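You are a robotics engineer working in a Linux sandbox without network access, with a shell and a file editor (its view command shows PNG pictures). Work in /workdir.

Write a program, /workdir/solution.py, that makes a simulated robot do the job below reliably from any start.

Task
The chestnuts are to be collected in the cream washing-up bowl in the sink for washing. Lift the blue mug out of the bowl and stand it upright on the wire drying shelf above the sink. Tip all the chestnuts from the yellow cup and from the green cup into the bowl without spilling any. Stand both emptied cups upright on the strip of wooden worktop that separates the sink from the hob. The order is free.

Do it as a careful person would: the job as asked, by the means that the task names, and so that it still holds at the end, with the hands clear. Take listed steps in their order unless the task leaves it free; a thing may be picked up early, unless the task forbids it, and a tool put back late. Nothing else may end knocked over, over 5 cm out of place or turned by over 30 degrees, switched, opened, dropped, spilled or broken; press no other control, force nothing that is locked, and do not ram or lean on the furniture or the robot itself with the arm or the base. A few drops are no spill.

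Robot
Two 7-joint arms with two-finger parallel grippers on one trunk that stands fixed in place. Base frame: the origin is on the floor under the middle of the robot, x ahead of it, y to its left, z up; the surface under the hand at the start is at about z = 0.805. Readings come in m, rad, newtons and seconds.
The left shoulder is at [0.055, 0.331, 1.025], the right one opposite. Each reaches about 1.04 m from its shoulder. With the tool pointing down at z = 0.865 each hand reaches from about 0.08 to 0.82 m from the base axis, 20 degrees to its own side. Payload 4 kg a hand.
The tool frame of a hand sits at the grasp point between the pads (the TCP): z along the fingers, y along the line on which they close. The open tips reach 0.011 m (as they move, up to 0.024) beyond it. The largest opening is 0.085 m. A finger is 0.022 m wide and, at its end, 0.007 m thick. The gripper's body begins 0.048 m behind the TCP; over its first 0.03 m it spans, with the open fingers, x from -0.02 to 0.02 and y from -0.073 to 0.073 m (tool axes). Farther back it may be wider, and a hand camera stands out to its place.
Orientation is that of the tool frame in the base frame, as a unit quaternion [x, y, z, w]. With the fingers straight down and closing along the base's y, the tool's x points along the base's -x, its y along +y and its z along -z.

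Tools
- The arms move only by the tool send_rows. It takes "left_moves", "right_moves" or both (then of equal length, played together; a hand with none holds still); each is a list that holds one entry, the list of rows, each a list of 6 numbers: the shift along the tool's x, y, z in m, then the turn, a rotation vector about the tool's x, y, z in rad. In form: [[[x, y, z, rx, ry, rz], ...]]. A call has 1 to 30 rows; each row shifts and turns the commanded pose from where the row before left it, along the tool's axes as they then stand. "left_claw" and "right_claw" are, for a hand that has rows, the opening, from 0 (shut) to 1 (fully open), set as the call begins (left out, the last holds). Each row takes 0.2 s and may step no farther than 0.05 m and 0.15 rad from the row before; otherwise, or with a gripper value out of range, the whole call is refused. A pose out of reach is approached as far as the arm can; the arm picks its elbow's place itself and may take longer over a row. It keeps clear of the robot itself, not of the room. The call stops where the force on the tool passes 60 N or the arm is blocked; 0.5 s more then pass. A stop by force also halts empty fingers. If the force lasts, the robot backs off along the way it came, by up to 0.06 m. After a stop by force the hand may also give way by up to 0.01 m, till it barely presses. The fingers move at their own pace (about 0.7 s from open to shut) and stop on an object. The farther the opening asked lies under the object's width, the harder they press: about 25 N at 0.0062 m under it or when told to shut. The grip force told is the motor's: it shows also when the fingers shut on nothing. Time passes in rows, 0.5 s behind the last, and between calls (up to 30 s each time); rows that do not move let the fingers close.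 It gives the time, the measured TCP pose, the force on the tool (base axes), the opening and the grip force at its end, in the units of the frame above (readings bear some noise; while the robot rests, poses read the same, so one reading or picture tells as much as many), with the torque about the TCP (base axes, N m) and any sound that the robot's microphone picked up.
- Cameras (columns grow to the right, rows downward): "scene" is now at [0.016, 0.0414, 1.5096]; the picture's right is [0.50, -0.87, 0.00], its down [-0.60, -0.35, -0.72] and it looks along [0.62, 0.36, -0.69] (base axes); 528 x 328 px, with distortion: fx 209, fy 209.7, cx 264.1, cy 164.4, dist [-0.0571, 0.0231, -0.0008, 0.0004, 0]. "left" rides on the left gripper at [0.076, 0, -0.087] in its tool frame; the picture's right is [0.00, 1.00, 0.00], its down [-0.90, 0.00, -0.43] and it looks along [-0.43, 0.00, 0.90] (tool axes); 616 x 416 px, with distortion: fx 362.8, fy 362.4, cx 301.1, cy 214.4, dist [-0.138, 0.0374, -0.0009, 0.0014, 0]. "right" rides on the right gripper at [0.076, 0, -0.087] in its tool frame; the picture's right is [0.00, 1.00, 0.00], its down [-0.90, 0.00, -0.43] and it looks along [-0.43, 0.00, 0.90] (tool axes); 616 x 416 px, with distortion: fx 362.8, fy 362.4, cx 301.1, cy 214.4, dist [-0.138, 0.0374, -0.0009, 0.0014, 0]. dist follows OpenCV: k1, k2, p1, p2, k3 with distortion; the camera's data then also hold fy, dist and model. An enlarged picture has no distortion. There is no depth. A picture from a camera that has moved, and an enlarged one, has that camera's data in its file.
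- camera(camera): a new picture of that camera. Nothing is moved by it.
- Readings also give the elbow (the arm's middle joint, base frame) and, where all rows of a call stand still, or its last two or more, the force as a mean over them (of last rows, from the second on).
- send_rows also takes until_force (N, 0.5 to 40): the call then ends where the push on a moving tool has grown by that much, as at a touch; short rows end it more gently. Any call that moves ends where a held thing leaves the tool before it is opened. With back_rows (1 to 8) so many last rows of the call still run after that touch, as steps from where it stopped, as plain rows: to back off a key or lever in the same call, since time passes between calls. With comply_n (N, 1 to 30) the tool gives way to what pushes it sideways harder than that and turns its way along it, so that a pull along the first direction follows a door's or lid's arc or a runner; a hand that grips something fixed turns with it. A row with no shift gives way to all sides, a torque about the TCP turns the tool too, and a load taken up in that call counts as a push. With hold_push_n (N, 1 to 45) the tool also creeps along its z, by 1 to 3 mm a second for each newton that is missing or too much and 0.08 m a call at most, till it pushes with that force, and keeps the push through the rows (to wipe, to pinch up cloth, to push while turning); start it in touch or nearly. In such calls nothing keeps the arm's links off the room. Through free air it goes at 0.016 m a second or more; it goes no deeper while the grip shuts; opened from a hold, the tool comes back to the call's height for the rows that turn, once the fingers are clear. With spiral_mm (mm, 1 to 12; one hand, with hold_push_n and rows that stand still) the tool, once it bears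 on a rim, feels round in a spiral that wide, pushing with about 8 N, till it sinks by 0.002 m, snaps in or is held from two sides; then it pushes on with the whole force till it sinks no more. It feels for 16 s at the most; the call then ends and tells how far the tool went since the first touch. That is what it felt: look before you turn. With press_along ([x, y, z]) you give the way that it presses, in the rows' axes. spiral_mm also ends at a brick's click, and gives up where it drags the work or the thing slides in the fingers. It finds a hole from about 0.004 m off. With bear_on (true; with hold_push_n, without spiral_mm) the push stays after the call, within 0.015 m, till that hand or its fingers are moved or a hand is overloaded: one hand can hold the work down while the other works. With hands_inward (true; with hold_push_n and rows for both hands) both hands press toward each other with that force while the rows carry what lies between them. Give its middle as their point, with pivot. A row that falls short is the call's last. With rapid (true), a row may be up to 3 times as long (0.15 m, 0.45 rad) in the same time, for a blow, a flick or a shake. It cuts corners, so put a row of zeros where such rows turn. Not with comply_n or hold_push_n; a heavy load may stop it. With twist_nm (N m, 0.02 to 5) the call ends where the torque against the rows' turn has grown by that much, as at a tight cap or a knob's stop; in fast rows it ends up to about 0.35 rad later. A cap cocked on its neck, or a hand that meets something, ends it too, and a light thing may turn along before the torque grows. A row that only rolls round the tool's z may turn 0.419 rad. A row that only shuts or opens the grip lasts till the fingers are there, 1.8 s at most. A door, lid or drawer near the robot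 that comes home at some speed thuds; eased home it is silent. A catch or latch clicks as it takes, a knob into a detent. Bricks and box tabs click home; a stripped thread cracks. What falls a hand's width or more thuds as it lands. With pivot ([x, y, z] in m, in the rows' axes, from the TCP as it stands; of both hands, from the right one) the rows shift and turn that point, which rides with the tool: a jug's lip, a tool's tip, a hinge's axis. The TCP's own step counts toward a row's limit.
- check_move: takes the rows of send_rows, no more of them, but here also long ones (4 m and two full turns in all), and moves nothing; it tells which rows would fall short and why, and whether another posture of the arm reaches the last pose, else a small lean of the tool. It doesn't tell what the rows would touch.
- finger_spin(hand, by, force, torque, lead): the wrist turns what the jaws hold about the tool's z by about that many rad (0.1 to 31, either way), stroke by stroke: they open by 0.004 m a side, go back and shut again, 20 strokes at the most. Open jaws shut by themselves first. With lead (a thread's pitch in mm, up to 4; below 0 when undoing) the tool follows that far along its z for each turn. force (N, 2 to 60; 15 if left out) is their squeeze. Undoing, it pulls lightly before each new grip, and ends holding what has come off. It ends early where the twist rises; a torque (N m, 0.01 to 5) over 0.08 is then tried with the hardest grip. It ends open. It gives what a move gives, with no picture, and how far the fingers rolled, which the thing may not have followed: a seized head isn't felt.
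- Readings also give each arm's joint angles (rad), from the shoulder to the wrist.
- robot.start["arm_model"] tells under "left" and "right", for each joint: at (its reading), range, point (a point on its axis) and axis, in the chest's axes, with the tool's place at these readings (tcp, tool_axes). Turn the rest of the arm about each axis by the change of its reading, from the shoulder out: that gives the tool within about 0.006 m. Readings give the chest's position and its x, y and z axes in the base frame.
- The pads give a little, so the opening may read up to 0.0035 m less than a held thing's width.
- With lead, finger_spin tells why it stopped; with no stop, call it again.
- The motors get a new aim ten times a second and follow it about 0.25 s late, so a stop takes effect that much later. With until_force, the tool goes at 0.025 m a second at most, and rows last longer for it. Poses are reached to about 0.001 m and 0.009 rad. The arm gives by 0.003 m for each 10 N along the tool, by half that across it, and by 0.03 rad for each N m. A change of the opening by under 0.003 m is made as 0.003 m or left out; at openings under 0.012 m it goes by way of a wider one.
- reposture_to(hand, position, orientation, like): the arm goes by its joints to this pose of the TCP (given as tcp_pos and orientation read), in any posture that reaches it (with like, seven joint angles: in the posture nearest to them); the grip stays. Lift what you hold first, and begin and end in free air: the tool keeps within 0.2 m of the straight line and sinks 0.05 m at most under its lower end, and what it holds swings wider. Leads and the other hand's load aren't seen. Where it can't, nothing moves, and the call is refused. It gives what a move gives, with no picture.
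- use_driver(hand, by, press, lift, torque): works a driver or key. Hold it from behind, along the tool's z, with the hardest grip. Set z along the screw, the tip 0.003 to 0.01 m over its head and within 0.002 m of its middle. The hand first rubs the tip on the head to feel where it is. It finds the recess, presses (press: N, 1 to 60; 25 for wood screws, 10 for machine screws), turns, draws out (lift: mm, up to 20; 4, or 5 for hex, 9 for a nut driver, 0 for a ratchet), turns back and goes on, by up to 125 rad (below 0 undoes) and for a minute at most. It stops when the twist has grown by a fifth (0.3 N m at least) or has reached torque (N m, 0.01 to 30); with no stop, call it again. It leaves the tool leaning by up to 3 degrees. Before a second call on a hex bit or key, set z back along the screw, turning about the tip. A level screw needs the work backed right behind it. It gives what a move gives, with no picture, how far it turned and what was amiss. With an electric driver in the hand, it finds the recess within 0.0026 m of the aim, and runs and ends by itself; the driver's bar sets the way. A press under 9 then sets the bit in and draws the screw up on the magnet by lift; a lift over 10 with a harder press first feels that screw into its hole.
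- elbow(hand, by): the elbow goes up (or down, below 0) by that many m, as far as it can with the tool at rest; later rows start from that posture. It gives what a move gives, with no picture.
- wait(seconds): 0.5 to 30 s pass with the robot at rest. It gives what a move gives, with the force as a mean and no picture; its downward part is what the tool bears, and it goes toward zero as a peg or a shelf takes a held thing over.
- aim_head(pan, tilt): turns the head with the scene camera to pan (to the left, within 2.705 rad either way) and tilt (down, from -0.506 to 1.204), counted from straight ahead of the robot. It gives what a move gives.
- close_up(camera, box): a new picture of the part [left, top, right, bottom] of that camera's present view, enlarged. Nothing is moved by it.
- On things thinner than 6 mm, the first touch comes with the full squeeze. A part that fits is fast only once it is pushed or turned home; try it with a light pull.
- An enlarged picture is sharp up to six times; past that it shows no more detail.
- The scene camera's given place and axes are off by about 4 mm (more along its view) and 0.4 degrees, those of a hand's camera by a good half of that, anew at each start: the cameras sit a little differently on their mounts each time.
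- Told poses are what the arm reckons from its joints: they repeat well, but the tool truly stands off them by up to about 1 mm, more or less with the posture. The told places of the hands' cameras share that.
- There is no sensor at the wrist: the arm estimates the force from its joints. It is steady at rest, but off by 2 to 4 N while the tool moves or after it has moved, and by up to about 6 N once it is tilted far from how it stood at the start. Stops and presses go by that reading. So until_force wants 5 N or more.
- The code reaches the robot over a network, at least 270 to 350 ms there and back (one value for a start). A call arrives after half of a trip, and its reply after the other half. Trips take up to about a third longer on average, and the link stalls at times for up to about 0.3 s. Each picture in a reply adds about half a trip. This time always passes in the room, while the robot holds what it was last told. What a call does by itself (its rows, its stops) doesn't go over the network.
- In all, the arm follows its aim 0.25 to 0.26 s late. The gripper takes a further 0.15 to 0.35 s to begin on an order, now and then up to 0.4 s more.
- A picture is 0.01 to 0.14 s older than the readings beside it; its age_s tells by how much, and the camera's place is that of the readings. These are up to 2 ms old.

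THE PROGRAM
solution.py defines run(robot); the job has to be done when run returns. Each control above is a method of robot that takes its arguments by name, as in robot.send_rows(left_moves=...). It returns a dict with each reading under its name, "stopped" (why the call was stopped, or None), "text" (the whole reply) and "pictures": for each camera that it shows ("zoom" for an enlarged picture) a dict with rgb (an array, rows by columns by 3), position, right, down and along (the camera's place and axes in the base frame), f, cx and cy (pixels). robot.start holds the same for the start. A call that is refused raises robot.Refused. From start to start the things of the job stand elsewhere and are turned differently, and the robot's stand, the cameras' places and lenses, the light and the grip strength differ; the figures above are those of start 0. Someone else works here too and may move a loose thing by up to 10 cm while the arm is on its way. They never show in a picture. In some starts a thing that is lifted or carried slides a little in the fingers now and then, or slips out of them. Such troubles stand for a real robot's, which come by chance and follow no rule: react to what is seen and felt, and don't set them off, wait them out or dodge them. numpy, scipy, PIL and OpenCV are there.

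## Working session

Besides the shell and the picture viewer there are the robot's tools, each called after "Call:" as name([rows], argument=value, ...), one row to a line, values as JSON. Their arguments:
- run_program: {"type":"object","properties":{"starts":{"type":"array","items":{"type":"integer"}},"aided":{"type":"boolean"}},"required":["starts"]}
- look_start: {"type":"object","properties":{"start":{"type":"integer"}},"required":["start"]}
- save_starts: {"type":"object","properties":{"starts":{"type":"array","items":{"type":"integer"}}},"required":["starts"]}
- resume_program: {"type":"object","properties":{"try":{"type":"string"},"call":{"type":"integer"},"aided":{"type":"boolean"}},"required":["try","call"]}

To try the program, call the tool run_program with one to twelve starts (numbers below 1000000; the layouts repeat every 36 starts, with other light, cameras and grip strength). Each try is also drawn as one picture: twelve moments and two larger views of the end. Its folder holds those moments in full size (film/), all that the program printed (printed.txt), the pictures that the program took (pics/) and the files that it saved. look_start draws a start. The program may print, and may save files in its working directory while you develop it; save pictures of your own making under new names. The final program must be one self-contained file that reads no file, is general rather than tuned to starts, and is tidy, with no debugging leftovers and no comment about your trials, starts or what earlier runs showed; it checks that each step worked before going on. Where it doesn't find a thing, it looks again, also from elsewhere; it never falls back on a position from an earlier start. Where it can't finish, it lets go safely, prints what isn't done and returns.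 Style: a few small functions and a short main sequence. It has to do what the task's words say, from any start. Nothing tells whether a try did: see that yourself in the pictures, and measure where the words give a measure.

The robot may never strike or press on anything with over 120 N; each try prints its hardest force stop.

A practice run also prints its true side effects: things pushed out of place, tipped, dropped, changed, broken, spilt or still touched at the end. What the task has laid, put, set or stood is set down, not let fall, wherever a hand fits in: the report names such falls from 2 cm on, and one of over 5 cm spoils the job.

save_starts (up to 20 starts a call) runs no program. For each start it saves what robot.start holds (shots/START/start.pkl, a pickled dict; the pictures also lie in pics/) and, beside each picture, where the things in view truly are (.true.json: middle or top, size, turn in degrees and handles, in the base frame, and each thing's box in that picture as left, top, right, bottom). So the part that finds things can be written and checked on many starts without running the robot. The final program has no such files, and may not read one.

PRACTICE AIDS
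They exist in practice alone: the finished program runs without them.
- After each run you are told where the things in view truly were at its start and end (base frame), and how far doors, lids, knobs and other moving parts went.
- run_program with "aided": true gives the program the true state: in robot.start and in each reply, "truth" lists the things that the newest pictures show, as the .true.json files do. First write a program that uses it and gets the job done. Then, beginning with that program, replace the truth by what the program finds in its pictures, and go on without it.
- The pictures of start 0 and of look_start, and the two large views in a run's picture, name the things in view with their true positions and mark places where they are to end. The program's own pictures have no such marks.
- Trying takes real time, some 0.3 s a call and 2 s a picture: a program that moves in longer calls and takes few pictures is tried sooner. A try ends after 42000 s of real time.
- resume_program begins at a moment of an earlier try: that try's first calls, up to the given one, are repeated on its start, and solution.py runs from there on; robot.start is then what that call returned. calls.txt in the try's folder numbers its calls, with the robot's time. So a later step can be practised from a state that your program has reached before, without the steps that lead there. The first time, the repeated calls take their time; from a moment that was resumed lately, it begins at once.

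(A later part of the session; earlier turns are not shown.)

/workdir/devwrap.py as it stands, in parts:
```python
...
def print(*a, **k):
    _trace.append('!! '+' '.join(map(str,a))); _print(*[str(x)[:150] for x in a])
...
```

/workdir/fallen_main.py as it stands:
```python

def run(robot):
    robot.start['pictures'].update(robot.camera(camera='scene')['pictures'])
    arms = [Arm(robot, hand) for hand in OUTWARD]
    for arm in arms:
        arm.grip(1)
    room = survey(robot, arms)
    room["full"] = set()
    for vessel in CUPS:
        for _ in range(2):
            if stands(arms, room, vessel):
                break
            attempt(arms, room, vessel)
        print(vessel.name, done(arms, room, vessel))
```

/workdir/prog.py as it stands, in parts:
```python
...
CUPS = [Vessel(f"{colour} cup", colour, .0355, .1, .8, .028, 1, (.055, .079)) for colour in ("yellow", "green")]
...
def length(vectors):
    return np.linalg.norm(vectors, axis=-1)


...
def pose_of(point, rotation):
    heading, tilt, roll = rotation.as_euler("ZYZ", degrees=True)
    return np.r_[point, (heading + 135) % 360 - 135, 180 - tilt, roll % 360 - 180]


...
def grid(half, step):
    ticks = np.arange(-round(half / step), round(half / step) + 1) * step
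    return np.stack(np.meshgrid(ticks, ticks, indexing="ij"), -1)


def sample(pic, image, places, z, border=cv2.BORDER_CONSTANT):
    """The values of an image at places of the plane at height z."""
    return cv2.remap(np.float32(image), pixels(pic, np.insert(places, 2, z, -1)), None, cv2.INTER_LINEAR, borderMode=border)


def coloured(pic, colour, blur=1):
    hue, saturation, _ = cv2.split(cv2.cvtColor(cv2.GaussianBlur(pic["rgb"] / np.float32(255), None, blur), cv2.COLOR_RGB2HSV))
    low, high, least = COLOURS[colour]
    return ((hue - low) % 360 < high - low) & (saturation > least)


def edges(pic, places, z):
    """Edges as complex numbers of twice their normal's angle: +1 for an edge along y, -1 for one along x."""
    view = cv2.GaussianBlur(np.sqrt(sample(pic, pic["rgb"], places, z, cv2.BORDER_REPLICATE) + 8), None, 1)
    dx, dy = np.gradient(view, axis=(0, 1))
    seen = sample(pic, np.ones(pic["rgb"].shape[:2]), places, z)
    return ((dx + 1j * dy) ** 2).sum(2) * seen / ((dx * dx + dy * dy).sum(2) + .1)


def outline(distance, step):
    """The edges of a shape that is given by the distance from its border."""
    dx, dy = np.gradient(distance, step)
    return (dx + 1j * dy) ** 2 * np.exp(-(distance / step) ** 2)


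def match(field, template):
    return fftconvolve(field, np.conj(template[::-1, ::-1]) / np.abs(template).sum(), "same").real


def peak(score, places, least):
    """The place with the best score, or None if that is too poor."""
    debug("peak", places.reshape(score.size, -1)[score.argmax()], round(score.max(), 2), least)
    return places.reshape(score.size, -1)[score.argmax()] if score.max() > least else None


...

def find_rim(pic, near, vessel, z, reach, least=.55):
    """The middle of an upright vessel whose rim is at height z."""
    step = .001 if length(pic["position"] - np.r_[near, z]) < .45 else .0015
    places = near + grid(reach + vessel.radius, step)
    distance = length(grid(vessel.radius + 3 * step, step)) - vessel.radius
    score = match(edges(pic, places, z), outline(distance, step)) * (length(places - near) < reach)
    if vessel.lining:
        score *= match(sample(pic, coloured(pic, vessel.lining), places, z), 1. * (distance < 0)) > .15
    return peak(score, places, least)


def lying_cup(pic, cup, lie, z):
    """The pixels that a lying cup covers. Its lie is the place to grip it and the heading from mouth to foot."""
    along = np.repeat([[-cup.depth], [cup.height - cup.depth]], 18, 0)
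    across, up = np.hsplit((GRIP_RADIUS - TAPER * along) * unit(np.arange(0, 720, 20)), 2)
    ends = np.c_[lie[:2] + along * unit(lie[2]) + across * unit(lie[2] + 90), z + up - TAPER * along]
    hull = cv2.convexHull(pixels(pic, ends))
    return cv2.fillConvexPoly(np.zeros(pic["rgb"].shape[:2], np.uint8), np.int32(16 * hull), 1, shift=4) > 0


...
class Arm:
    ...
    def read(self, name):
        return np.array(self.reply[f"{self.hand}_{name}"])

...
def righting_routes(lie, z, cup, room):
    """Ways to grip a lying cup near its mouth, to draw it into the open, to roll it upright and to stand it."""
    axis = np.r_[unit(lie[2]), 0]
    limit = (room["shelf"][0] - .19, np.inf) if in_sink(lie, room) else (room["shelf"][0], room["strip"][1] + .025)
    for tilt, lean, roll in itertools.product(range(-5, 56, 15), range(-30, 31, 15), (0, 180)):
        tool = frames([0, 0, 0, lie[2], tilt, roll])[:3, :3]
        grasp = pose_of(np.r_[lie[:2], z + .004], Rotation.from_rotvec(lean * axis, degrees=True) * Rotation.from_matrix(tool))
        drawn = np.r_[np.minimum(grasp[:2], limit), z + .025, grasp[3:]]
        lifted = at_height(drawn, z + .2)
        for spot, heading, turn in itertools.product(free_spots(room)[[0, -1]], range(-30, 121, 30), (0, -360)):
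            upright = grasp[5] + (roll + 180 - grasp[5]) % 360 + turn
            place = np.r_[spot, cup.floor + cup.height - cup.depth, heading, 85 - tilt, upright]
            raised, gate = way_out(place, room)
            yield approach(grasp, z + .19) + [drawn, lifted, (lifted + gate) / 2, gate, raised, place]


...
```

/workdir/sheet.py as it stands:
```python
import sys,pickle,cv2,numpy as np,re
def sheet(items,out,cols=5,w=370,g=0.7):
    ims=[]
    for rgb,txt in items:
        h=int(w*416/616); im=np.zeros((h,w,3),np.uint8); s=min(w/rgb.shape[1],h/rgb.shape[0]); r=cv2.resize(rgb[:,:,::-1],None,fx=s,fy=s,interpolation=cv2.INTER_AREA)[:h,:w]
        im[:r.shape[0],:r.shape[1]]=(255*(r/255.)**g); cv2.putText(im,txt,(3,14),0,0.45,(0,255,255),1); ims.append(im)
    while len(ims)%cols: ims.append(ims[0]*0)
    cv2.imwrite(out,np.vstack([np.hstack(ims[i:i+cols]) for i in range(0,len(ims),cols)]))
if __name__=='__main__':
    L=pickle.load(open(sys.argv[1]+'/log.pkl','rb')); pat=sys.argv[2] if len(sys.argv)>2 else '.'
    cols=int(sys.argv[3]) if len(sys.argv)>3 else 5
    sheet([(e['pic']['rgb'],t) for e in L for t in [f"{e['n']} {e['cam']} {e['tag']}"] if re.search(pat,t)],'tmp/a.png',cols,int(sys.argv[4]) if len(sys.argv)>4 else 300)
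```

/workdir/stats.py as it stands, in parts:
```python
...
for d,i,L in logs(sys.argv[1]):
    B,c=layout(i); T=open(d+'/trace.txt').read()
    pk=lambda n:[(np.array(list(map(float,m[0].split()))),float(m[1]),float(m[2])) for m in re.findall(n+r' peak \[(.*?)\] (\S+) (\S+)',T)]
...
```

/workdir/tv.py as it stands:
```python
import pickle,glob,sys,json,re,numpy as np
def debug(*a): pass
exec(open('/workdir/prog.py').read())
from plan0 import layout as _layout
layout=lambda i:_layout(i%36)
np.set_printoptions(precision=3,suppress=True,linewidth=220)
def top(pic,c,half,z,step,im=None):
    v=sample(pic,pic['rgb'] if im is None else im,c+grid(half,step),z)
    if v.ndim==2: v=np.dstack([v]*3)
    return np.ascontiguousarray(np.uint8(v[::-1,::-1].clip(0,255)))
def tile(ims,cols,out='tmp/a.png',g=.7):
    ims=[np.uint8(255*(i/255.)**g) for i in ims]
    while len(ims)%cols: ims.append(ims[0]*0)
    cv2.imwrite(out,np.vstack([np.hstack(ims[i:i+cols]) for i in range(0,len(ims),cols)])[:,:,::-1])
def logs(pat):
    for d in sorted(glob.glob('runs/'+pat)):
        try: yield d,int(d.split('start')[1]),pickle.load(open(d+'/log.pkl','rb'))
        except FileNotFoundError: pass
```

Call:
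resume_program(try="026_start86", call=229)

```text
start 86: the program ran to its end; ended at 1033 s after 310 calls; force stops 1, the hardest at 78 N; side effects: plastic beaker tipped; plastic beaker tipped; plastic beaker was dropped, not set down; picture: runs/034_start86/film.png
truly, at the start (base frame, m): enamel mug middle [0.67, 0.175, 0.879], turned -90.0 degrees; drying shelf top [0.9, 0.155, 1.038], turned -90.0 degrees; plastic cup middle [0.628, -0.099, 0.85], turned 120.0 degrees; washing up bowl middle [0.67, 0.19, 0.903], turned -90.0 degrees; plastic cup middle [0.756, -0.151, 0.85], turned 74.0 degrees; dish cloth middle [0.523, 0.176, 0.931], its own corners [[0.518, 0.274, 0.883], [0.515, 0.085, 0.874], [0.532, 0.079, 0.909], [0.527, 0.265, 0.9]], 15% lying open
truly, at the end (base frame, m): enamel mug middle [0.904, 0.211, 1.078], turned -13.0 degrees; drying shelf top [0.9, 0.155, 1.038], turned -90.0 degrees; plastic cup middle [0.521, -0.078, 0.033], turned 119.0 degrees; washing up bowl middle [0.67, 0.19, 0.903], turned -90.0 degrees; worktop next to the sink top [0.65, -0.12, 0.8], turned -90.0 degrees; plastic cup middle [0.669, -0.067, 0.833], turned 101.0 degrees; brass tap spout middle [0.534, 0.68, 1.133], turned to 3.0 degrees (shut -15.0, open 45.0)
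truly, parts that move: brass tap spout turns from -15 (shut) to 45 (open) degrees: 3 at the start, 3 to 3 on the way, 3 at the end; brass tap hot handle turns from 0 (shut) to 120 (open) degrees: 0 at the start, 0 to 0 on the way, 0 at the end; brass tap cold handle turns from 0 (shut) to 120 (open) degrees: 0 at the start, 0 to 0 on the way, 0 at the end; sink rail drying shelf turns from 0 (shut) to 88 (open) degrees: -0 at the start, -0 to -0 on the way, -0 at the end; sink rail drying rack slides from -30 (shut) to 0 (open) mm: 0 at the start, 0 to 0 on the way, -0 at the end; sink rail grater hook slides from -10 (shut) to 10 (open) mm: 0 at the start, 0 to 0 on the way, 0 at the end; sink rail caddy slides from -90 (shut) to 40 (open) mm: -0 at the start, -0 to -0 on the way, -0 at the end; pan rail first hook slides from -40 (shut) to 40 (open) mm: 0 at the start, 0 to 0 on the way, 0 at the end
yellow cup: the yellow cup is not to be seen
yellow cup: the yellow cup is not to be seen
yellow cup False
green cup: there is no clear way
green cup: there is no clear way
green cup False
```

Call:
resume_program(try="028_start77", call=251)

```text
start 77: the program ran to its end; ended at 643 s after 74 calls; force stops 0; side effects: plastic beaker tipped; picture: runs/035_start77/film.png
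truly, at the start (base frame, m): enamel mug middle [0.57, 0.125, 0.879], turned -90.0 degrees; drying shelf top [0.8, 0.105, 1.038], turned -90.0 degrees; plastic cup middle [0.395, -0.153, 0.85], turned 116.0 degrees; washing up bowl middle [0.57, 0.14, 0.903], turned -90.0 degrees; worktop next to the sink top [0.55, -0.17, 0.8], turned -90.0 degrees; plastic cup middle [0.565, -0.162, 0.85], turned 121.0 degrees; dish cloth middle [0.423, 0.126, 0.931], its own corners [[0.418, 0.224, 0.883], [0.415, 0.035, 0.874], [0.432, 0.029, 0.909], [0.427, 0.215, 0.9]], 15% lying open
truly, at the end (base frame, m): enamel mug middle [0.792, 0.164, 1.078], turned -14.0 degrees; drying shelf top [0.8, 0.105, 1.038], turned -90.0 degrees; plastic cup middle [0.423, -0.155, 0.85], turned 108.0 degrees; washing up bowl middle [0.57, 0.14, 0.903], turned -90.0 degrees; worktop next to the sink top [0.55, -0.17, 0.8], turned -90.0 degrees; plastic cup middle [0.696, -0.128, 0.832], turned 99.0 degrees
truly, parts that move: brass tap spout turns from -15 (shut) to 45 (open) degrees: 3 at the start, 3 to 3 on the way, 3 at the end; brass tap hot handle turns from 0 (shut) to 120 (open) degrees: 0 at the start, 0 to 0 on the way, 0 at the end; brass tap cold handle turns from 0 (shut) to 120 (open) degrees: 0 at the start, 0 to 0 on the way, 0 at the end; sink rail drying shelf turns from 0 (shut) to 88 (open) degrees: -0 at the start, -0 to -0 on the way, -0 at the end; sink rail drying rack slides from -30 (shut) to 0 (open) mm: 0 at the start, 0 to 0 on the way, -0 at the end; sink rail grater hook slides from -10 (shut) to 10 (open) mm: 0 at the start, 0 to 0 on the way, 0 at the end; sink rail caddy slides from -90 (shut) to 40 (open) mm: -0 at the start, -0 to -0 on the way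, -0 at the end; pan rail first hook slides from -40 (shut) to 40 (open) mm: 0 at the start, 0 to 0 on the way, 0 at the end
yellow cup True
green cup: it is not seen where it was
green cup False
```

```bash
cd /workdir && cat > tq.py <<'E'
import sys,re
# compact trace: tq.py RUN from to
L=open(sys.argv[1]+'/trace.txt').read().split('\n'); lo,hi=int(sys.argv[2]),int(sys.argv[3]); n=0
for l in L:
    m=re.match(r'  #(\d+)',l)
    if m: n=int(m.group(1))
    if not lo<=n<=hi or ' pic ' in l or ('score' in l and ' 20.0, 0.0]' in l) or ('posture' in l and '1.339]' in l or '1.34 ]' in l): continue
    print(re.sub(r' +',' ',re.sub(r' q\[[^]]*\]','',l))[:175])
E
grep -n "score\|^!!\|stopped" runs/034_start86/trace.txt | grep -v " 20.0, 0.0\]\| 45.0, 0.0\]$" | sed 's/ q\[[^]]*\]//; s/  */ /g' | cut -c1-230 | head -14; echo; python tq.py runs/035_start77 50 80
```

```text
122:!! yellow cup: the yellow cup is not to be seen
225:!! yellow cup: the yellow cup is not to be seen
251:!! yellow cup False
341: <genexpr> left 840 score -1.44 min -1.23 [0.647, -0.066, 0.836, 31.561, 48.439, 41.93] [0.52, -0.124, 0.872, 30.0, 45.0, 180.0]
342: <genexpr> right 2388 score -1.21 min -0.93 [0.647, -0.066, 0.836, 71.345, 31.475, -106.74] [0.52, -0.124, 0.872, 90.0, 75.0, 0.0]
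343:!! green cup: there is no clear way
433: <genexpr> left 840 score -1.43 min -1.22 [0.646, -0.066, 0.836, 31.544, 48.439, 41.93] [0.52, -0.124, 0.872, 30.0, 45.0, 180.0]
434: <genexpr> right 2388 score -1.21 min -0.93 [0.646, -0.066, 0.836, 71.329, 31.475, -106.74] [0.52, -0.124, 0.872, 90.0, 75.0, 0.0]
435:!! green cup: there is no clear way
461:!! green cup False

 find_rim peak [ 0.669 -0.15 ] 0.36 0.55
!! green cup: it is not seen where it was
 #51 601.8 grip r [ 0.608 -0.198 1.13 ] w0.0851 g0.0 F[0.9, -1.7, -1.6] 
 #52 602.8 let_go r [ 0.608 -0.198 1.13 ] w0.0851 g0.1 F[1.0, -1.8, -1.7] 
 #53 603.9 let_go r [ 0.608 -0.198 1.13 ] w0.0851 g0.0 F[1.0, -1.7, -1.7] 
 find_rim peak [ 0.608 -0.122] 0.55 0.55
 #58 615.2 posture r [ 0.478 -0.202 1.154] w0.0851 g0.1 F[1.3, -1.1, -0.3] 
 #59 616.2 grip r [ 0.478 -0.202 1.154] w0.0851 g0.1 F[1.2, -1.0, -0.2] 
 #61 620.3 posture r [ 0.449 -0.594 1.338] w0.0851 g0.2 F[-0.4, -2.1, -0.5] 
 find_rim peak [ 0.652 -0.146] 0.35 0.55
 #62 623.7 posture r [ 0.387 -0.224 1.154] w0.0851 g0.0 F[0.5, -1.9, -1.7] 
 #63 624.8 grip r [ 0.388 -0.224 1.154] w0.0851 g0.0 F[0.6, -2.1, -1.7] 
 find_rim peak [ 0.211 -0.534] -0.0 0.55
 #66 632.4 posture r [ 0.578 -0.202 1.154] w0.0851 g0.2 F[0.7, -0.6, -0.6] 
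 #67 633.4 grip r [ 0.578 -0.202 1.153] w0.0851 g0.0 F[0.7, -0.7, -0.7] 
 find_rim peak [ 0.701 -0.133] 0.33 0.55
 find_rim peak [ 0.608 -0.121] 0.56 0.55
 find_rim peak [ 0.608 -0.122] 0.57 0.55
!! green cup False
```

```bash
cd /workdir && sed -n '222,232p' runs/026_start86/calls.txt | tr '\n' ';'; echo; tail -6 runs/026_start86/stress.txt | cut -c1-250; grep -c stopped runs/034_start86/trace.txt; head -8 runs/034_start86/trace.txt | cut -c1-120; python - <<'E'
import cv2,glob,numpy as np,pickle
ims=[]
for f in sorted(glob.glob('runs/034_start86/film/*'))[:3]:
    im=cv2.resize(cv2.imread(f),(480,298)); cv2.putText(im,f[-12:],(5,20),0,.6,(0,255,255),2); ims.append(im)
L=pickle.load(open('runs/035_start77/log.pkl','rb'))
for e in [L[-1],L[-2]]+[e for e in L if e['cam']=='right'][-1:]:
    im=cv2.resize(e['pic']['rgb'][:,:,::-1],(480,298)); cv2.putText(im,'035 '+e['cam'],(5,20),0,.6,(0,255,255),2); ims.append(im)
cv2.imwrite('tmp/a.png',np.vstack([np.hstack(ims[:3]),np.hstack(ims[3:6])]))
E
```

```text
222 452.3 s send_rows;223 452.7 s camera;224 456.5 s send_rows;225 460.3 s send_rows;226 464.0 s send_rows;227 465.9 s send_rows;228 468.1 s send_rows;229 472.7 s reposture_to;
0 F43 [15.2, 9.5, 8.4, 8.4, 8.4] [-15  27  31] (array([2, 1, 0]), 19)
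0 F44 [14.4, 11.8, 11.8, 11.8, 9.9] [-20  26  31] (array([3, 2, 2]), 14)
0 F43 [16.3, 6.5, 6.5] [-23  24  29] LOST
0 F44 [15.2, 7.6, 7.6, 7.6, 7.6] [-16  29  39] (array([2, 0, 1]), 18)
0 F44 [13.3, 12.9, 12.9, 5.7] [-22  26  29] LOST
0
  #1 pic scene 
  #2 466.8 grip l [0.315 0.724 1.339] w0.0851 g0.2 F[0.6, -0.1, 1.3] q[-0.93 -0.2   0.04  1.5   0.03  0.91 -0.02]  {'sto
  #3 468.5 grip r [ 0.448 -0.594  1.339] w0.0851 g0.0 F[1.1, 0.0, 1.9] q[-0.58 -0.2   0.01  1.5   0.    0.9  -0.  ]  {'s
  #4 469.6 posture l [0.315 0.724 1.339] w0.0851 g0.1 F[0.6, -0.1, 1.2] q[-0.93 -0.2   0.04  1.5   0.03  0.91 -0.02]  {'
  #5 470.7 posture r [ 0.448 -0.594  1.339] w0.0851 g0.0 F[1.0, 0.0, 2.0] q[-0.58 -0.2   0.01  1.5   0.    0.9  -0.  ]  
  #7 pic scene survey/find_furniture/from_head
      find_bowl peak [0.667 0.19 ] 0.55 0.47
  #9 pic scene survey/find_furniture/from_head
```

View /workdir/tmp/a.png

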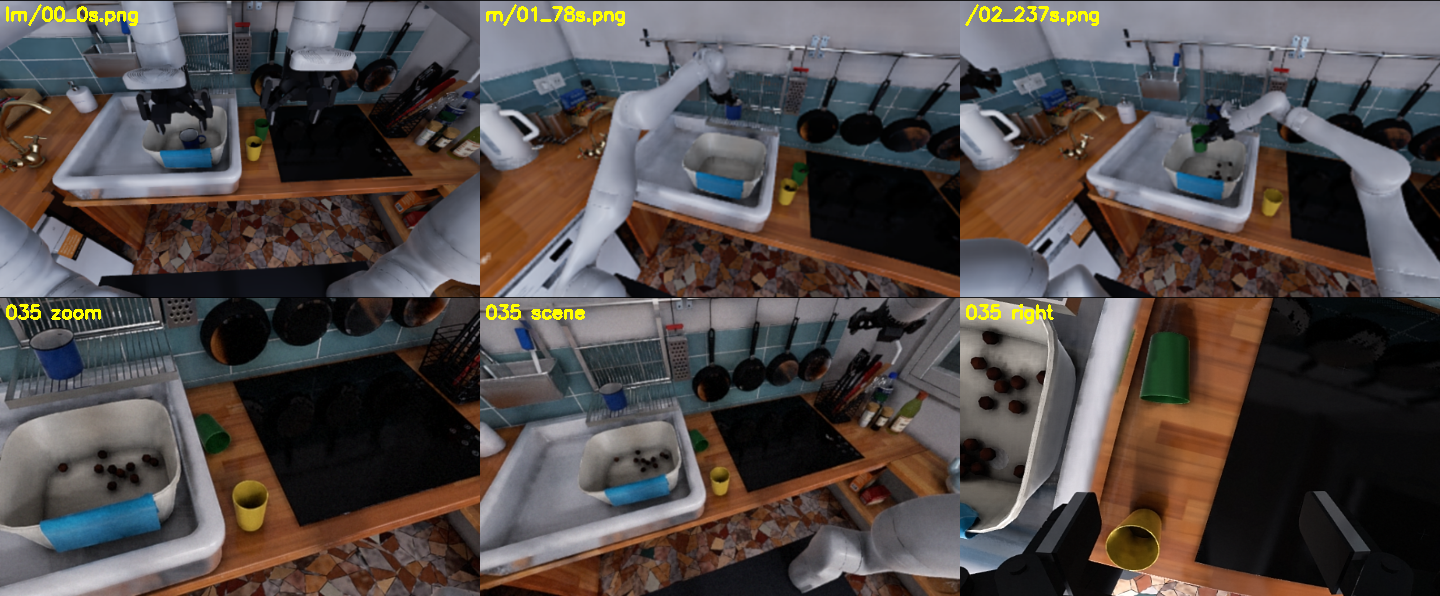

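```bash
cd /workdir && python - <<'E'
s=open('prog.py').read()
a=s.index('def find_rim'); b=s.index('def lying_cup')
new='''def find_rim(pic, near, vessel, z, reach, least=.55):
    """The middle of an upright vessel whose rim is at height z. From afar a cup has to show its foot as well."""
    step, levels = (.001, [z]) if length(pic["position"] - np.r_[near, z]) < .45 else (.0015, [z, z - .08])
    places = near + grid(reach + vessel.radius, step)
    distance = length(grid(vessel.radius + 3 * step, step)) - vessel.radius
    score = match(edges(pic, places, z), outline(distance, step)) * (length(places - near) < reach)
    if vessel.lining:
        for level in levels:
            score *= match(sample(pic, coloured(pic, vessel.lining), places, level), 1. * (distance < 0)) > .15
    return peak(score, places, least)


'''
s=s[:a]+new+s[b:]
s=s.replace('''    limit = (room["shelf"][0] - .19, np.inf) if in_sink''','''    off_wall = np.r_[lie[0], np.clip(room["strip"][1] + .03, lie[1] - .012, lie[1]), z + .004]
    limit = (room["shelf"][0] - .19, np.inf) if in_sink''').replace("pose_of(np.r_[lie[:2], z + .004], Rotation","pose_of(off_wall, Rotation")
open('prog.py','w').write(s)
E
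cat > t19.py <<'E'
exec(open('/workdir/tv.py').read())
from multiprocessing import Pool
new=find_rim; ns={}; exec(open('old/prog_032.py').read(),ns); ns['debug']=debug; old=ns['find_rim']
def one(d):
    s=int(d.split('start')[1]); L=pickle.load(open(d+'/log.pkl','rb')); B,_=layout(s); S=B-(.02,.31); out=[]; n=0
    for e in L:
        if e['cam']=='zoom' and 'vessel' in e['tag']:
            for c in CUPS:
                a=old(e['pic'],S,c,.9,.32)
                if a is None: continue
                n+=1; b=new(e['pic'],S,c,.9,.32)
                if b is None or length(a-b)>.003: out.append((d[5:],e['n'],c.lining,(a-S).round(2),b))
    return n,out
R=Pool(2).map(one,sorted(glob.glob('runs/009*')+glob.glob('runs/010*')+glob.glob('runs/035*')))
print(sum(n for n,_ in R)); [print(*o) for _,out in R for o in out]
E
time python t19.py; cat prog.py fallen_main.py devwrap.py > solution.py
```

```text
384
035_start77 19 green [0.06 0.05] None
035_start77 44 green [0.06 0.05] None
035_start77 47 green [0.06 0.05] None
035_start77 74 green [0.06 0.05] None
real	1m19.459s
user	1m53.412s
sys	0m33.406s
```

Call:
resume_program(try="028_start77", call=251)

```text
start 77: the program ran to its end; ended at 707 s after 100 calls; force stops 0; side effects: none; picture: runs/036_start77/film.png
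truly, at the start (base frame, m): enamel mug middle [0.57, 0.125, 0.879], turned -90.0 degrees; drying shelf top [0.8, 0.105, 1.038], turned -90.0 degrees; plastic cup middle [0.395, -0.153, 0.85], turned 116.0 degrees; washing up bowl middle [0.57, 0.14, 0.903], turned -90.0 degrees; worktop next to the sink top [0.55, -0.17, 0.8], turned -90.0 degrees; plastic cup middle [0.565, -0.162, 0.85], turned 121.0 degrees; dish cloth middle [0.423, 0.126, 0.931], its own corners [[0.418, 0.224, 0.883], [0.415, 0.035, 0.874], [0.432, 0.029, 0.909], [0.427, 0.215, 0.9]], 15% lying open
truly, at the end (base frame, m): enamel mug middle [0.792, 0.164, 1.078], turned -14.0 degrees; drying shelf top [0.8, 0.105, 1.038], turned -90.0 degrees; plastic cup middle [0.423, -0.155, 0.85], turned 108.0 degrees; washing up bowl middle [0.57, 0.14, 0.903], turned -90.0 degrees; worktop next to the sink top [0.55, -0.17, 0.8], turned -90.0 degrees; plastic cup middle [0.612, -0.175, 0.85], turned -13.0 degrees
truly, parts that move: brass tap spout turns from -15 (shut) to 45 (open) degrees: 3 at the start, 3 to 3 on the way, 3 at the end; brass tap hot handle turns from 0 (shut) to 120 (open) degrees: 0 at the start, 0 to 0 on the way, 0 at the end; brass tap cold handle turns from 0 (shut) to 120 (open) degrees: 0 at the start, 0 to 0 on the way, 0 at the end; sink rail drying shelf turns from 0 (shut) to 88 (open) degrees: -0 at the start, -0 to -0 on the way, -0 at the end; sink rail drying rack slides from -30 (shut) to 0 (open) mm: 0 at the start, 0 to 0 on the way, -0 at the end; sink rail grater hook slides from -10 (shut) to 10 (open) mm: 0 at the start, 0 to 0 on the way, 0 at the end; sink rail caddy slides from -90 (shut) to 40 (open) mm: -0 at the start, -0 to -0 on the way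, -0 at the end; pan rail first hook slides from -40 (shut) to 40 (open) mm: 0 at the start, 0 to 0 on the way, 0 at the end
yellow cup True
green cup True
```

Call:
resume_program(try="026_start86", call=229)

```text
start 86: the program ran to its end; ended at 1159 s after 352 calls; force stops 1, the hardest at 78 N; side effects: plastic beaker tipped; plastic beaker tipped; plastic beaker was dropped, not set down; plastic beaker was dropped, not set down; picture: runs/037_start86/film.png
truly, at the start (base frame, m): enamel mug middle [0.67, 0.175, 0.879], turned -90.0 degrees; drying shelf top [0.9, 0.155, 1.038], turned -90.0 degrees; plastic cup middle [0.628, -0.099, 0.85], turned 120.0 degrees; washing up bowl middle [0.67, 0.19, 0.903], turned -90.0 degrees; plastic cup middle [0.756, -0.151, 0.85], turned 74.0 degrees; dish cloth middle [0.523, 0.176, 0.931], its own corners [[0.518, 0.274, 0.883], [0.515, 0.085, 0.874], [0.532, 0.079, 0.909], [0.527, 0.265, 0.9]], 15% lying open
truly, at the end (base frame, m): enamel mug middle [0.904, 0.211, 1.078], turned -13.0 degrees; drying shelf top [0.9, 0.155, 1.038], turned -90.0 degrees; plastic cup middle [0.521, -0.078, 0.033], turned 119.0 degrees; washing up bowl middle [0.67, 0.19, 0.903], turned -90.0 degrees; worktop next to the sink top [0.65, -0.12, 0.8], turned -90.0 degrees; plastic cup middle [0.18, -0.255, 0.033], turned 12.0 degrees; brass tap spout middle [0.534, 0.68, 1.133], turned to 3.0 degrees (shut -15.0, open 45.0); brass tap cold handle middle [0.598, 0.774, 0.997], turned to 0.0 degrees (shut 0.0, open 120.0)
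truly, parts that move: brass tap spout turns from -15 (shut) to 45 (open) degrees: 3 at the start, 3 to 3 on the way, 3 at the end; brass tap hot handle turns from 0 (shut) to 120 (open) degrees: 0 at the start, 0 to 0 on the way, 0 at the end; brass tap cold handle turns from 0 (shut) to 120 (open) degrees: 0 at the start, 0 to 0 on the way, 0 at the end; sink rail drying shelf turns from 0 (shut) to 88 (open) degrees: -0 at the start, -0 to -0 on the way, -0 at the end; sink rail drying rack slides from -30 (shut) to 0 (open) mm: 0 at the start, 0 to 0 on the way, -0 at the end; sink rail grater hook slides from -10 (shut) to 10 (open) mm: 0 at the start, 0 to 0 on the way, 0 at the end; sink rail caddy slides from -90 (shut) to 40 (open) mm: -0 at the start, -0 to -0 on the way, -0 at the end; pan rail first hook slides from -40 (shut) to 40 (open) mm: 0 at the start, 0 to 0 on the way, 0 at the end
yellow cup: the yellow cup is not to be seen
yellow cup: the yellow cup is not to be seen
yellow cup False
green cup: nothing bears it
green cup: the green cup is not to be seen
green cup False
```

Call:
resume_program(try="024_start77", call=275)

```text
start 77: the program ran to its end; ended at 1234 s after 353 calls; force stops 0; side effects: plastic beaker tipped; plastic beaker tipped; picture: runs/038_start77/film.png
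truly, at the start (base frame, m): enamel mug middle [0.57, 0.125, 0.879], turned -90.0 degrees; drying shelf top [0.8, 0.105, 1.038], turned -90.0 degrees; plastic cup middle [0.395, -0.153, 0.85], turned 116.0 degrees; washing up bowl middle [0.57, 0.14, 0.903], turned -90.0 degrees; worktop next to the sink top [0.55, -0.17, 0.8], turned -90.0 degrees; plastic cup middle [0.565, -0.162, 0.85], turned 121.0 degrees; dish cloth middle [0.423, 0.126, 0.931], its own corners [[0.418, 0.224, 0.883], [0.415, 0.035, 0.874], [0.432, 0.029, 0.909], [0.427, 0.215, 0.9]], 15% lying open
truly, at the end (base frame, m): enamel mug middle [0.792, 0.164, 1.078], turned -14.0 degrees; drying shelf top [0.8, 0.105, 1.038], turned -90.0 degrees; plastic cup middle [0.428, -0.221, 0.835], turned 11.0 degrees; washing up bowl middle [0.57, 0.14, 0.903], turned -90.0 degrees; worktop next to the sink top [0.55, -0.17, 0.8], turned -90.0 degrees; plastic cup middle [0.665, -0.289, 0.837], turned -160.0 degrees
truly, parts that move: brass tap spout turns from -15 (shut) to 45 (open) degrees: 3 at the start, 3 to 3 on the way, 3 at the end; brass tap hot handle turns from 0 (shut) to 120 (open) degrees: 0 at the start, 0 to 0 on the way, 0 at the end; brass tap cold handle turns from 0 (shut) to 120 (open) degrees: 0 at the start, 0 to 0 on the way, 0 at the end; sink rail drying shelf turns from 0 (shut) to 88 (open) degrees: -0 at the start, -0 to -0 on the way, -0 at the end; sink rail drying rack slides from -30 (shut) to 0 (open) mm: 0 at the start, 0 to 0 on the way, -0 at the end; sink rail grater hook slides from -10 (shut) to 10 (open) mm: 0 at the start, 0 to 0 on the way, 0 at the end; sink rail caddy slides from -90 (shut) to 40 (open) mm: -0 at the start, -0 to -0 on the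 way, -0 at the end; pan rail first hook slides from -40 (shut) to 40 (open) mm: 0 at the start, 0 to 0 on the way, 0 at the end
yellow cup: it is not seen where it was
yellow cup: it is not seen where it was
yellow cup False
green cup: stopped in row 4 (right hand): the held thing left the tool; the commanded pose is now the measured one
green cup: something is in the way under it
green cup False
```

```bash
cd /workdir && f() { grep -B$2 -A$3 -m1 "$4" $1/trace.txt | grep -v " pic " | sed 's/ q\[[^]]*\]//; s/  */ /g' | cut -c1-190; echo; }; f runs/037_start86 32 12 "nothing bears"; f runs/038_start77 11 0 "not seen where"; f runs/038_start77 20 0 "!!.*left the tool";  f runs/038_start77 26 14 "in the way"
```

```text
 #230 887.5 posture r [ 0.548 -0.115 1.087] w0.0851 g0.1 F[-0.2, -0.6, 1.9] {'stops so far': '1, the hardest at 78 N'}
 #231 888.5 grip r [ 0.548 -0.115 1.087] w0.0851 g0.0 F[-0.3, -0.5, 2.0] {'stops so far': '1, the hardest at 78 N'}
 #233 892.6 posture r [ 0.448 -0.595 1.339] w0.0851 g0.0 F[2.9, 1.6, 1.2] {'stops so far': '1, the hardest at 78 N'}
 find_fallen peak [ 0.668 -0.064] 1.0 0.6
 find_fallen peak [ 0.647 -0.066 361.074] 0.96 0.7
 <genexpr> left 840 score -0.76 min -0.51 [0.647, -0.078, 0.836, 31.864, 48.439, 41.93] [0.52, -0.124, 0.872, 30.0, 45.0, 180.0]
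 <genexpr> right 2496 score -0.64 min -0.41 [0.647, -0.078, 0.836, 71.649, 31.475, -106.74] [0.52, -0.124, 0.872, 90.0, 75.0, 0.0]
 #234 904.4 posture r [ 0.631 -0.123 1.022] w0.0851 g0.0 F[-1.5, 0.2, 2.8] {'stops so far': '1, the hardest at 78 N'}
 #235 905.5 grip r [ 0.631 -0.123 1.022] w0.0851 g0.0 F[-1.6, 0.3, 2.8] {'stops so far': '1, the hardest at 78 N'}
 find_fallen peak [ 0.699 -0.066] 1.0 0.6
 find_fallen peak [ 0.646 -0.067 360.379] 0.96 0.55
 #237 908.4 pick_up r [ 0.632 -0.124 0.914] w0.0851 g0.0 F[0.7, 1.0, 0.9] {'stops so far': '1, the hardest at 78 N'}
 find_fallen peak [ 0.662 -0.047] 1.0 0.6
 find_fallen peak [ 0.646 -0.064 -0.738] 0.93 0.55
 #239 913.9 pick_up r [ 0.647 -0.079 0.837] w0.0855 g0.6 F[0.1, -1.2, 2.9] {'stops so far': '1, the hardest at 78 N'}
 #240 915.9 grip r [ 0.647 -0.077 0.838] w0.0703 g43.3 F[2.5, -0.1, 2.5] {'stops so far': '1, the hardest at 78 N'}
 #241 917.2 carry r [ 0.646 -0.098 0.857] w0.0703 g43.7 F[0.4, -1.7, 0.4] {'stops so far': '1, the hardest at 78 N'}
 #243 921.1 carry r [ 0.648 -0.098 1.032] w0.0703 g43.4 F[0.0, -0.2, 2.2] {'stops so far': '1, the hardest at 78 N'}
 #245 927.3 carry r [ 0.583 -0.111 1.057] w0.0714 g37.9 F[0.1, 1.1, 1.2] {'stops so far': '1, the hardest at 78 N'}
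 #247 933.5 carry r [ 0.521 -0.124 1.08 ] w0.0714 g37.9 F[0.3, 1.5, 0.2] {'stops so far': '1, the hardest at 78 N'}
 #249 936.8 carry r [ 0.519 -0.123 0.976] w0.0714 g38.4 F[1.2, 1.1, 3.5] {'stops so far': '1, the hardest at 78 N'}
 #251 939.3 set_down r [ 0.521 -0.13 0.917] w0.0692 g38.7 F[-0.3, -6.3, 2.3] {'stops so far': '1, the hardest at 78 N'}
 #252 946.3 lower r [ 0.521 -0.125 0.854] w0.0688 g42.3 F[-0.5, -3.0, 1.5] stopped in row 30 (right hand): the force on the tool changed by as much as was asked; the commanded pose now lies 
 #253 948.4 lower r [ 0.521 -0.125 0.842] w0.0688 g41.4 F[0.9, -3.2, 1.4] {'stops so far': '1, the hardest at 78 N'}
!! green cup: nothing bears it
 #254 950.6 withdraw r [ 0.519 -0.121 0.975] w0.0684 g41.1 F[1.3, 0.8, 0.4] {'stops so far': '1, the hardest at 78 N'}
 #255 952.8 withdraw r [ 0.521 -0.125 1.08 ] w0.0684 g40.6 F[1.0, 0.5, 2.0] {'stops so far': '1, the hardest at 78 N'}
 #256 958.6 withdraw r [ 0.583 -0.111 1.056] w0.0684 g40.3 F[-1.1, 1.2, 0.4] {'stops so far': '1, the hardest at 78 N'}
 #257 964.3 withdraw r [ 0.648 -0.099 1.032] w0.0676 g36.2 F[-1.4, 1.7, 1.3] {'stops so far': '1, the hardest at 78 N'}
 #258 966.1 withdraw r [ 0.646 -0.098 0.944] w0.0319 g1.9 F[-0.2, -0.9, 2.1] stopped in row 5 (right hand): the held thing left the tool; the commanded pose is now the measured one {'stops s
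 #259 967.8 withdraw r [ 0.646 -0.077 0.883] w0.0 g35.5 F[0.4, -0.4, 1.8] {'stops so far': '1, the hardest at 78 N'}
 #260 974.9 lower r [ 0.647 -0.079 0.824] w0.0 g35.4 F[1.0, 0.3, 2.1] stopped in row 30 (right hand): the force on the tool changed by as much as was asked; the commanded pose now lies on th
 #261 976.4 lower r [ 0.647 -0.079 0.824] w0.0 g35.1 F[1.5, 1.1, 2.0] stopped in row 3 (right hand): the force on the tool changed by as much as was asked; the commanded pose now lies on the
 #262 978.5 grip r [ 0.648 -0.079 0.826] w0.0851 g0.0 F[0.5, -1.2, 4.3] {'stops so far': '1, the hardest at 78 N'}
 #263 981.3 let_go r [ 0.633 -0.122 0.899] w0.0851 g0.0 F[-1.4, -0.8, 4.1] {'stops so far': '1, the hardest at 78 N'}
 #264 984.5 let_go r [ 0.631 -0.122 1.13 ] w0.0851 g0.0 F[0.3, 1.5, 1.5] {'stops so far': '1, the hardest at 78 N'}
 #265 992.4 posture r [ 0.448 -0.594 1.338] w0.0851 g0.1 F[2.0, 1.6, 1.0] {'stops so far': '1, the hardest at 78 N'}

 #76 702.2 posture r [ 0.448 -0.594 1.339] w0.0851 g0.0 F[0.3, -1.9, -1.3] 
 find_fallen peak [ 0.438 -0.196] 0.96 0.6
 find_fallen peak [ 0.425 -0.206 269.206] 0.85 0.7
 <genexpr> left 1080 score -0.3 min 0.02 [0.425, -0.206, 0.836, -90.794, 25.0, 0.0] [0.702, -0.182, 0.872, 0.0, 60.0, 180.0]
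 <genexpr> right 2556 score 0.0 min 0.2 [0.425, -0.206, 0.836, 89.206, 5.0, 0.0] [0.432, -0.182, 0.872, 120.0, 90.0, 0.0]
 #77 712.5 posture r [ 0.426 -0.214 1.022] w0.0851 g0.0 F[1.5, -1.0, 0.6] 
 #78 713.5 grip r [ 0.426 -0.214 1.022] w0.0851 g0.1 F[1.6, -1.0, 0.7] 
 find_fallen peak [ 0.433 -0.202] 1.0 0.6
 find_fallen peak [ 0.425 -0.249 85.838] 0.86 0.55
!! yellow cup: it is not seen where it was

 #225 975.3 grip r [ 0.575 -0.287 1.086] w0.0851 g0.0 F[0.7, -0.9, 0.0] 
 #227 978.9 posture r [ 0.45 -0.594 1.338] w0.0851 g0.0 F[-0.5, -1.8, -2.0] 
 find_fallen peak [ 0.64 -0.215] 0.95 0.6
 find_fallen peak [ 0.659 -0.257 114.325] 0.83 0.7
 <genexpr> right 1212 score 0.87 min 1.17 [0.659, -0.257, 0.836, 114.325, 10.0, -180.0] [0.432, -0.182, 0.872, 90.0, 75.0, -360.0]
 #228 986.9 posture r [ 0.666 -0.272 1.023] w0.0851 g0.0 F[0.3, -0.6, -0.5] 
 #229 987.9 grip r [ 0.666 -0.272 1.023] w0.0851 g0.0 F[0.3, -0.6, -0.5] 
 find_fallen peak [ 0.647 -0.249] 1.0 0.6
 find_fallen peak [ 0.656 -0.265 113.495] 0.88 0.55
 #231 990.4 pick_up r [ 0.663 -0.279 0.924] w0.0851 g0.1 F[1.6, -0.5, -0.2] 
 find_fallen peak [ 0.64 -0.237] 0.99 0.6
 find_fallen peak [ 0.655 -0.264 115.996] 0.85 0.55
 #233 995.7 pick_up r [ 0.655 -0.263 0.837] w0.0851 g0.1 F[1.7, -1.2, 0.9] 
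 #234 997.9 grip r [ 0.655 -0.263 0.837] w0.072 g44.5 F[1.2, -1.6, -0.2] 
 #235 999.1 carry r [ 0.655 -0.265 0.857] w0.072 g44.6 F[0.9, -0.9, -1.3] 
 #237 1001.5 carry r [ 0.657 -0.261 0.926] w0.0 g24.5 F[0.3, -1.2, -0.6] stopped in row 4 (right hand): the held thing left the tool; the commanded pose is now the measured one 
!! green cup: stopped in row 4 (right hand): the held thing left the tool; the commanded pose is now the measured one

 <genexpr> right 1104 score 0.81 min 1.17 [0.669, -0.286, 0.836, 112.81, 10.0, -180.0] [0.432, -0.182, 0.872, 90.0, 75.0, -360.0]
 #302 1118.1 posture r [ 0.675 -0.301 1.022] w0.0851 g0.1 F[2.1, -0.9, 0.8] 
 #303 1119.1 grip r [ 0.675 -0.301 1.022] w0.0851 g0.0 F[2.0, -0.9, 0.6] 
 find_fallen peak [ 0.649 -0.262] 1.0 0.6
 find_fallen peak [ 0.667 -0.293 113.142] 0.87 0.55
 #305 1122.0 pick_up r [ 0.673 -0.308 0.926] w0.0851 g0.1 F[1.2, -1.8, 1.3] 
 find_fallen peak [ 0.651 -0.269] 1.0 0.6
 find_fallen peak [ 0.665 -0.293 115.4 ] 0.87 0.55
 #307 1127.7 pick_up r [ 0.666 -0.291 0.836] w0.0851 g0.1 F[1.4, -1.1, -0.3] 
 #308 1129.6 grip r [ 0.666 -0.291 0.837] w0.0716 g44.4 F[1.3, -1.2, 2.4] 
 #309 1130.8 carry r [ 0.664 -0.293 0.856] w0.0716 g44.7 F[1.1, -0.8, -1.0] 
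 #311 1134.0 carry r [ 0.669 -0.285 1.033] w0.0716 g44.9 F[1.4, -2.2, -1.1] 
 #313 1141.3 carry r [ 0.575 -0.245 1.051] w0.0716 g44.8 F[1.2, -1.1, -0.5] 
 #314 1143.7 carry r [ 0.551 -0.235 1.056] w0.0716 g44.3 F[0.5, -1.4, -1.0] 
 #316 1151.2 carry r [ 0.455 -0.192 1.075] w0.0716 g44.9 F[0.4, -2.8, -1.8] 
 #317 1153.4 carry r [ 0.432 -0.182 1.08 ] w0.0716 g45.0 F[0.7, -2.4, -1.2] 
 #319 1155.9 carry r [ 0.432 -0.182 0.974] w0.0712 g41.6 F[-0.2, -0.8, -0.1] 
 #321 1158.6 set_down r [ 0.433 -0.182 0.923] w0.0676 g43.3 F[1.0, -3.3, 16.0] 
 #322 1159.9 lower r [ 0.432 -0.182 0.923] w0.0676 g43.4 F[0.9, -2.0, 0.3] stopped in row 2 (right hand): the force on the tool changed by as much as was asked; the commanded pose now lies o
!! green cup: something is in the way under it
 #323 1161.4 withdraw r [ 0.432 -0.181 0.975] w0.0676 g44.1 F[0.3, -2.0, -2.2] 
 #324 1163.4 withdraw r [ 0.432 -0.182 1.08 ] w0.0676 g43.1 F[-0.9, -2.4, -2.1] 
 #325 1170.2 withdraw r [ 0.528 -0.225 1.06 ] w0.0676 g43.5 F[0.6, -2.1, -1.9] 
 #326 1172.7 withdraw r [ 0.551 -0.235 1.056] w0.0676 g43.1 F[0.9, -1.4, -0.3] 
 #327 1179.5 withdraw r [ 0.641 -0.273 1.037] w0.0676 g43.1 F[1.4, -0.9, -0.1] 
 #328 1182.1 withdraw r [ 0.669 -0.285 1.031] w0.0676 g43.4 F[0.2, -0.8, 0.1] 
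 #329 1184.8 withdraw r [ 0.664 -0.292 0.856] w0.0676 g43.8 F[0.7, -0.9, 0.2] 
 #330 1186.0 withdraw r [ 0.666 -0.292 0.882] w0.0676 g43.2 F[1.1, 0.0, -1.1] 
 #331 1191.6 lower r [ 0.666 -0.292 0.838] w0.0676 g42.9 F[0.9, -0.7, 1.0] stopped in row 24 (right hand): the force on the tool changed by as much as was asked; the commanded pose now lies 
 #332 1193.2 lower r [ 0.667 -0.292 0.837] w0.0676 g43.7 F[1.2, -0.5, 2.1] stopped in row 4 (right hand): the force on the tool changed by as much as was asked; the commanded pose now lies o
 #333 1194.6 grip r [ 0.666 -0.292 0.837] w0.0847 g0.0 F[1.3, -0.8, 1.6] 
 #334 1196.7 let_go r [ 0.672 -0.305 0.92 ] w0.0847 g0.0 F[1.0, -0.1, -0.8] 
 #335 1199.5 let_go r [ 0.671 -0.305 1.091] w0.0847 g0.1 F[1.3, -0.4, -0.2] 
 #336 1204.1 posture r [ 0.449 -0.594 1.339] w0.0847 g0.1 F[0.7, -1.3, -0.1] 
```

```bash
cd /workdir && python - <<'E'
import pickle,re
from sheet import sheet
it=[]
for d in ('037_start86','038_start77'):
    L=pickle.load(open(f'runs/{d}/log.pkl','rb')); it+=[(e['pic']['rgb'],f"{d[:3]} {e['n']} {e['tag'].split('/')[-1]}") for e in L if re.search('pick_up|carry',e['tag'])]
print(len(it)); sheet(it,'tmp/a.png',7,215)
E
```

```text
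19
```

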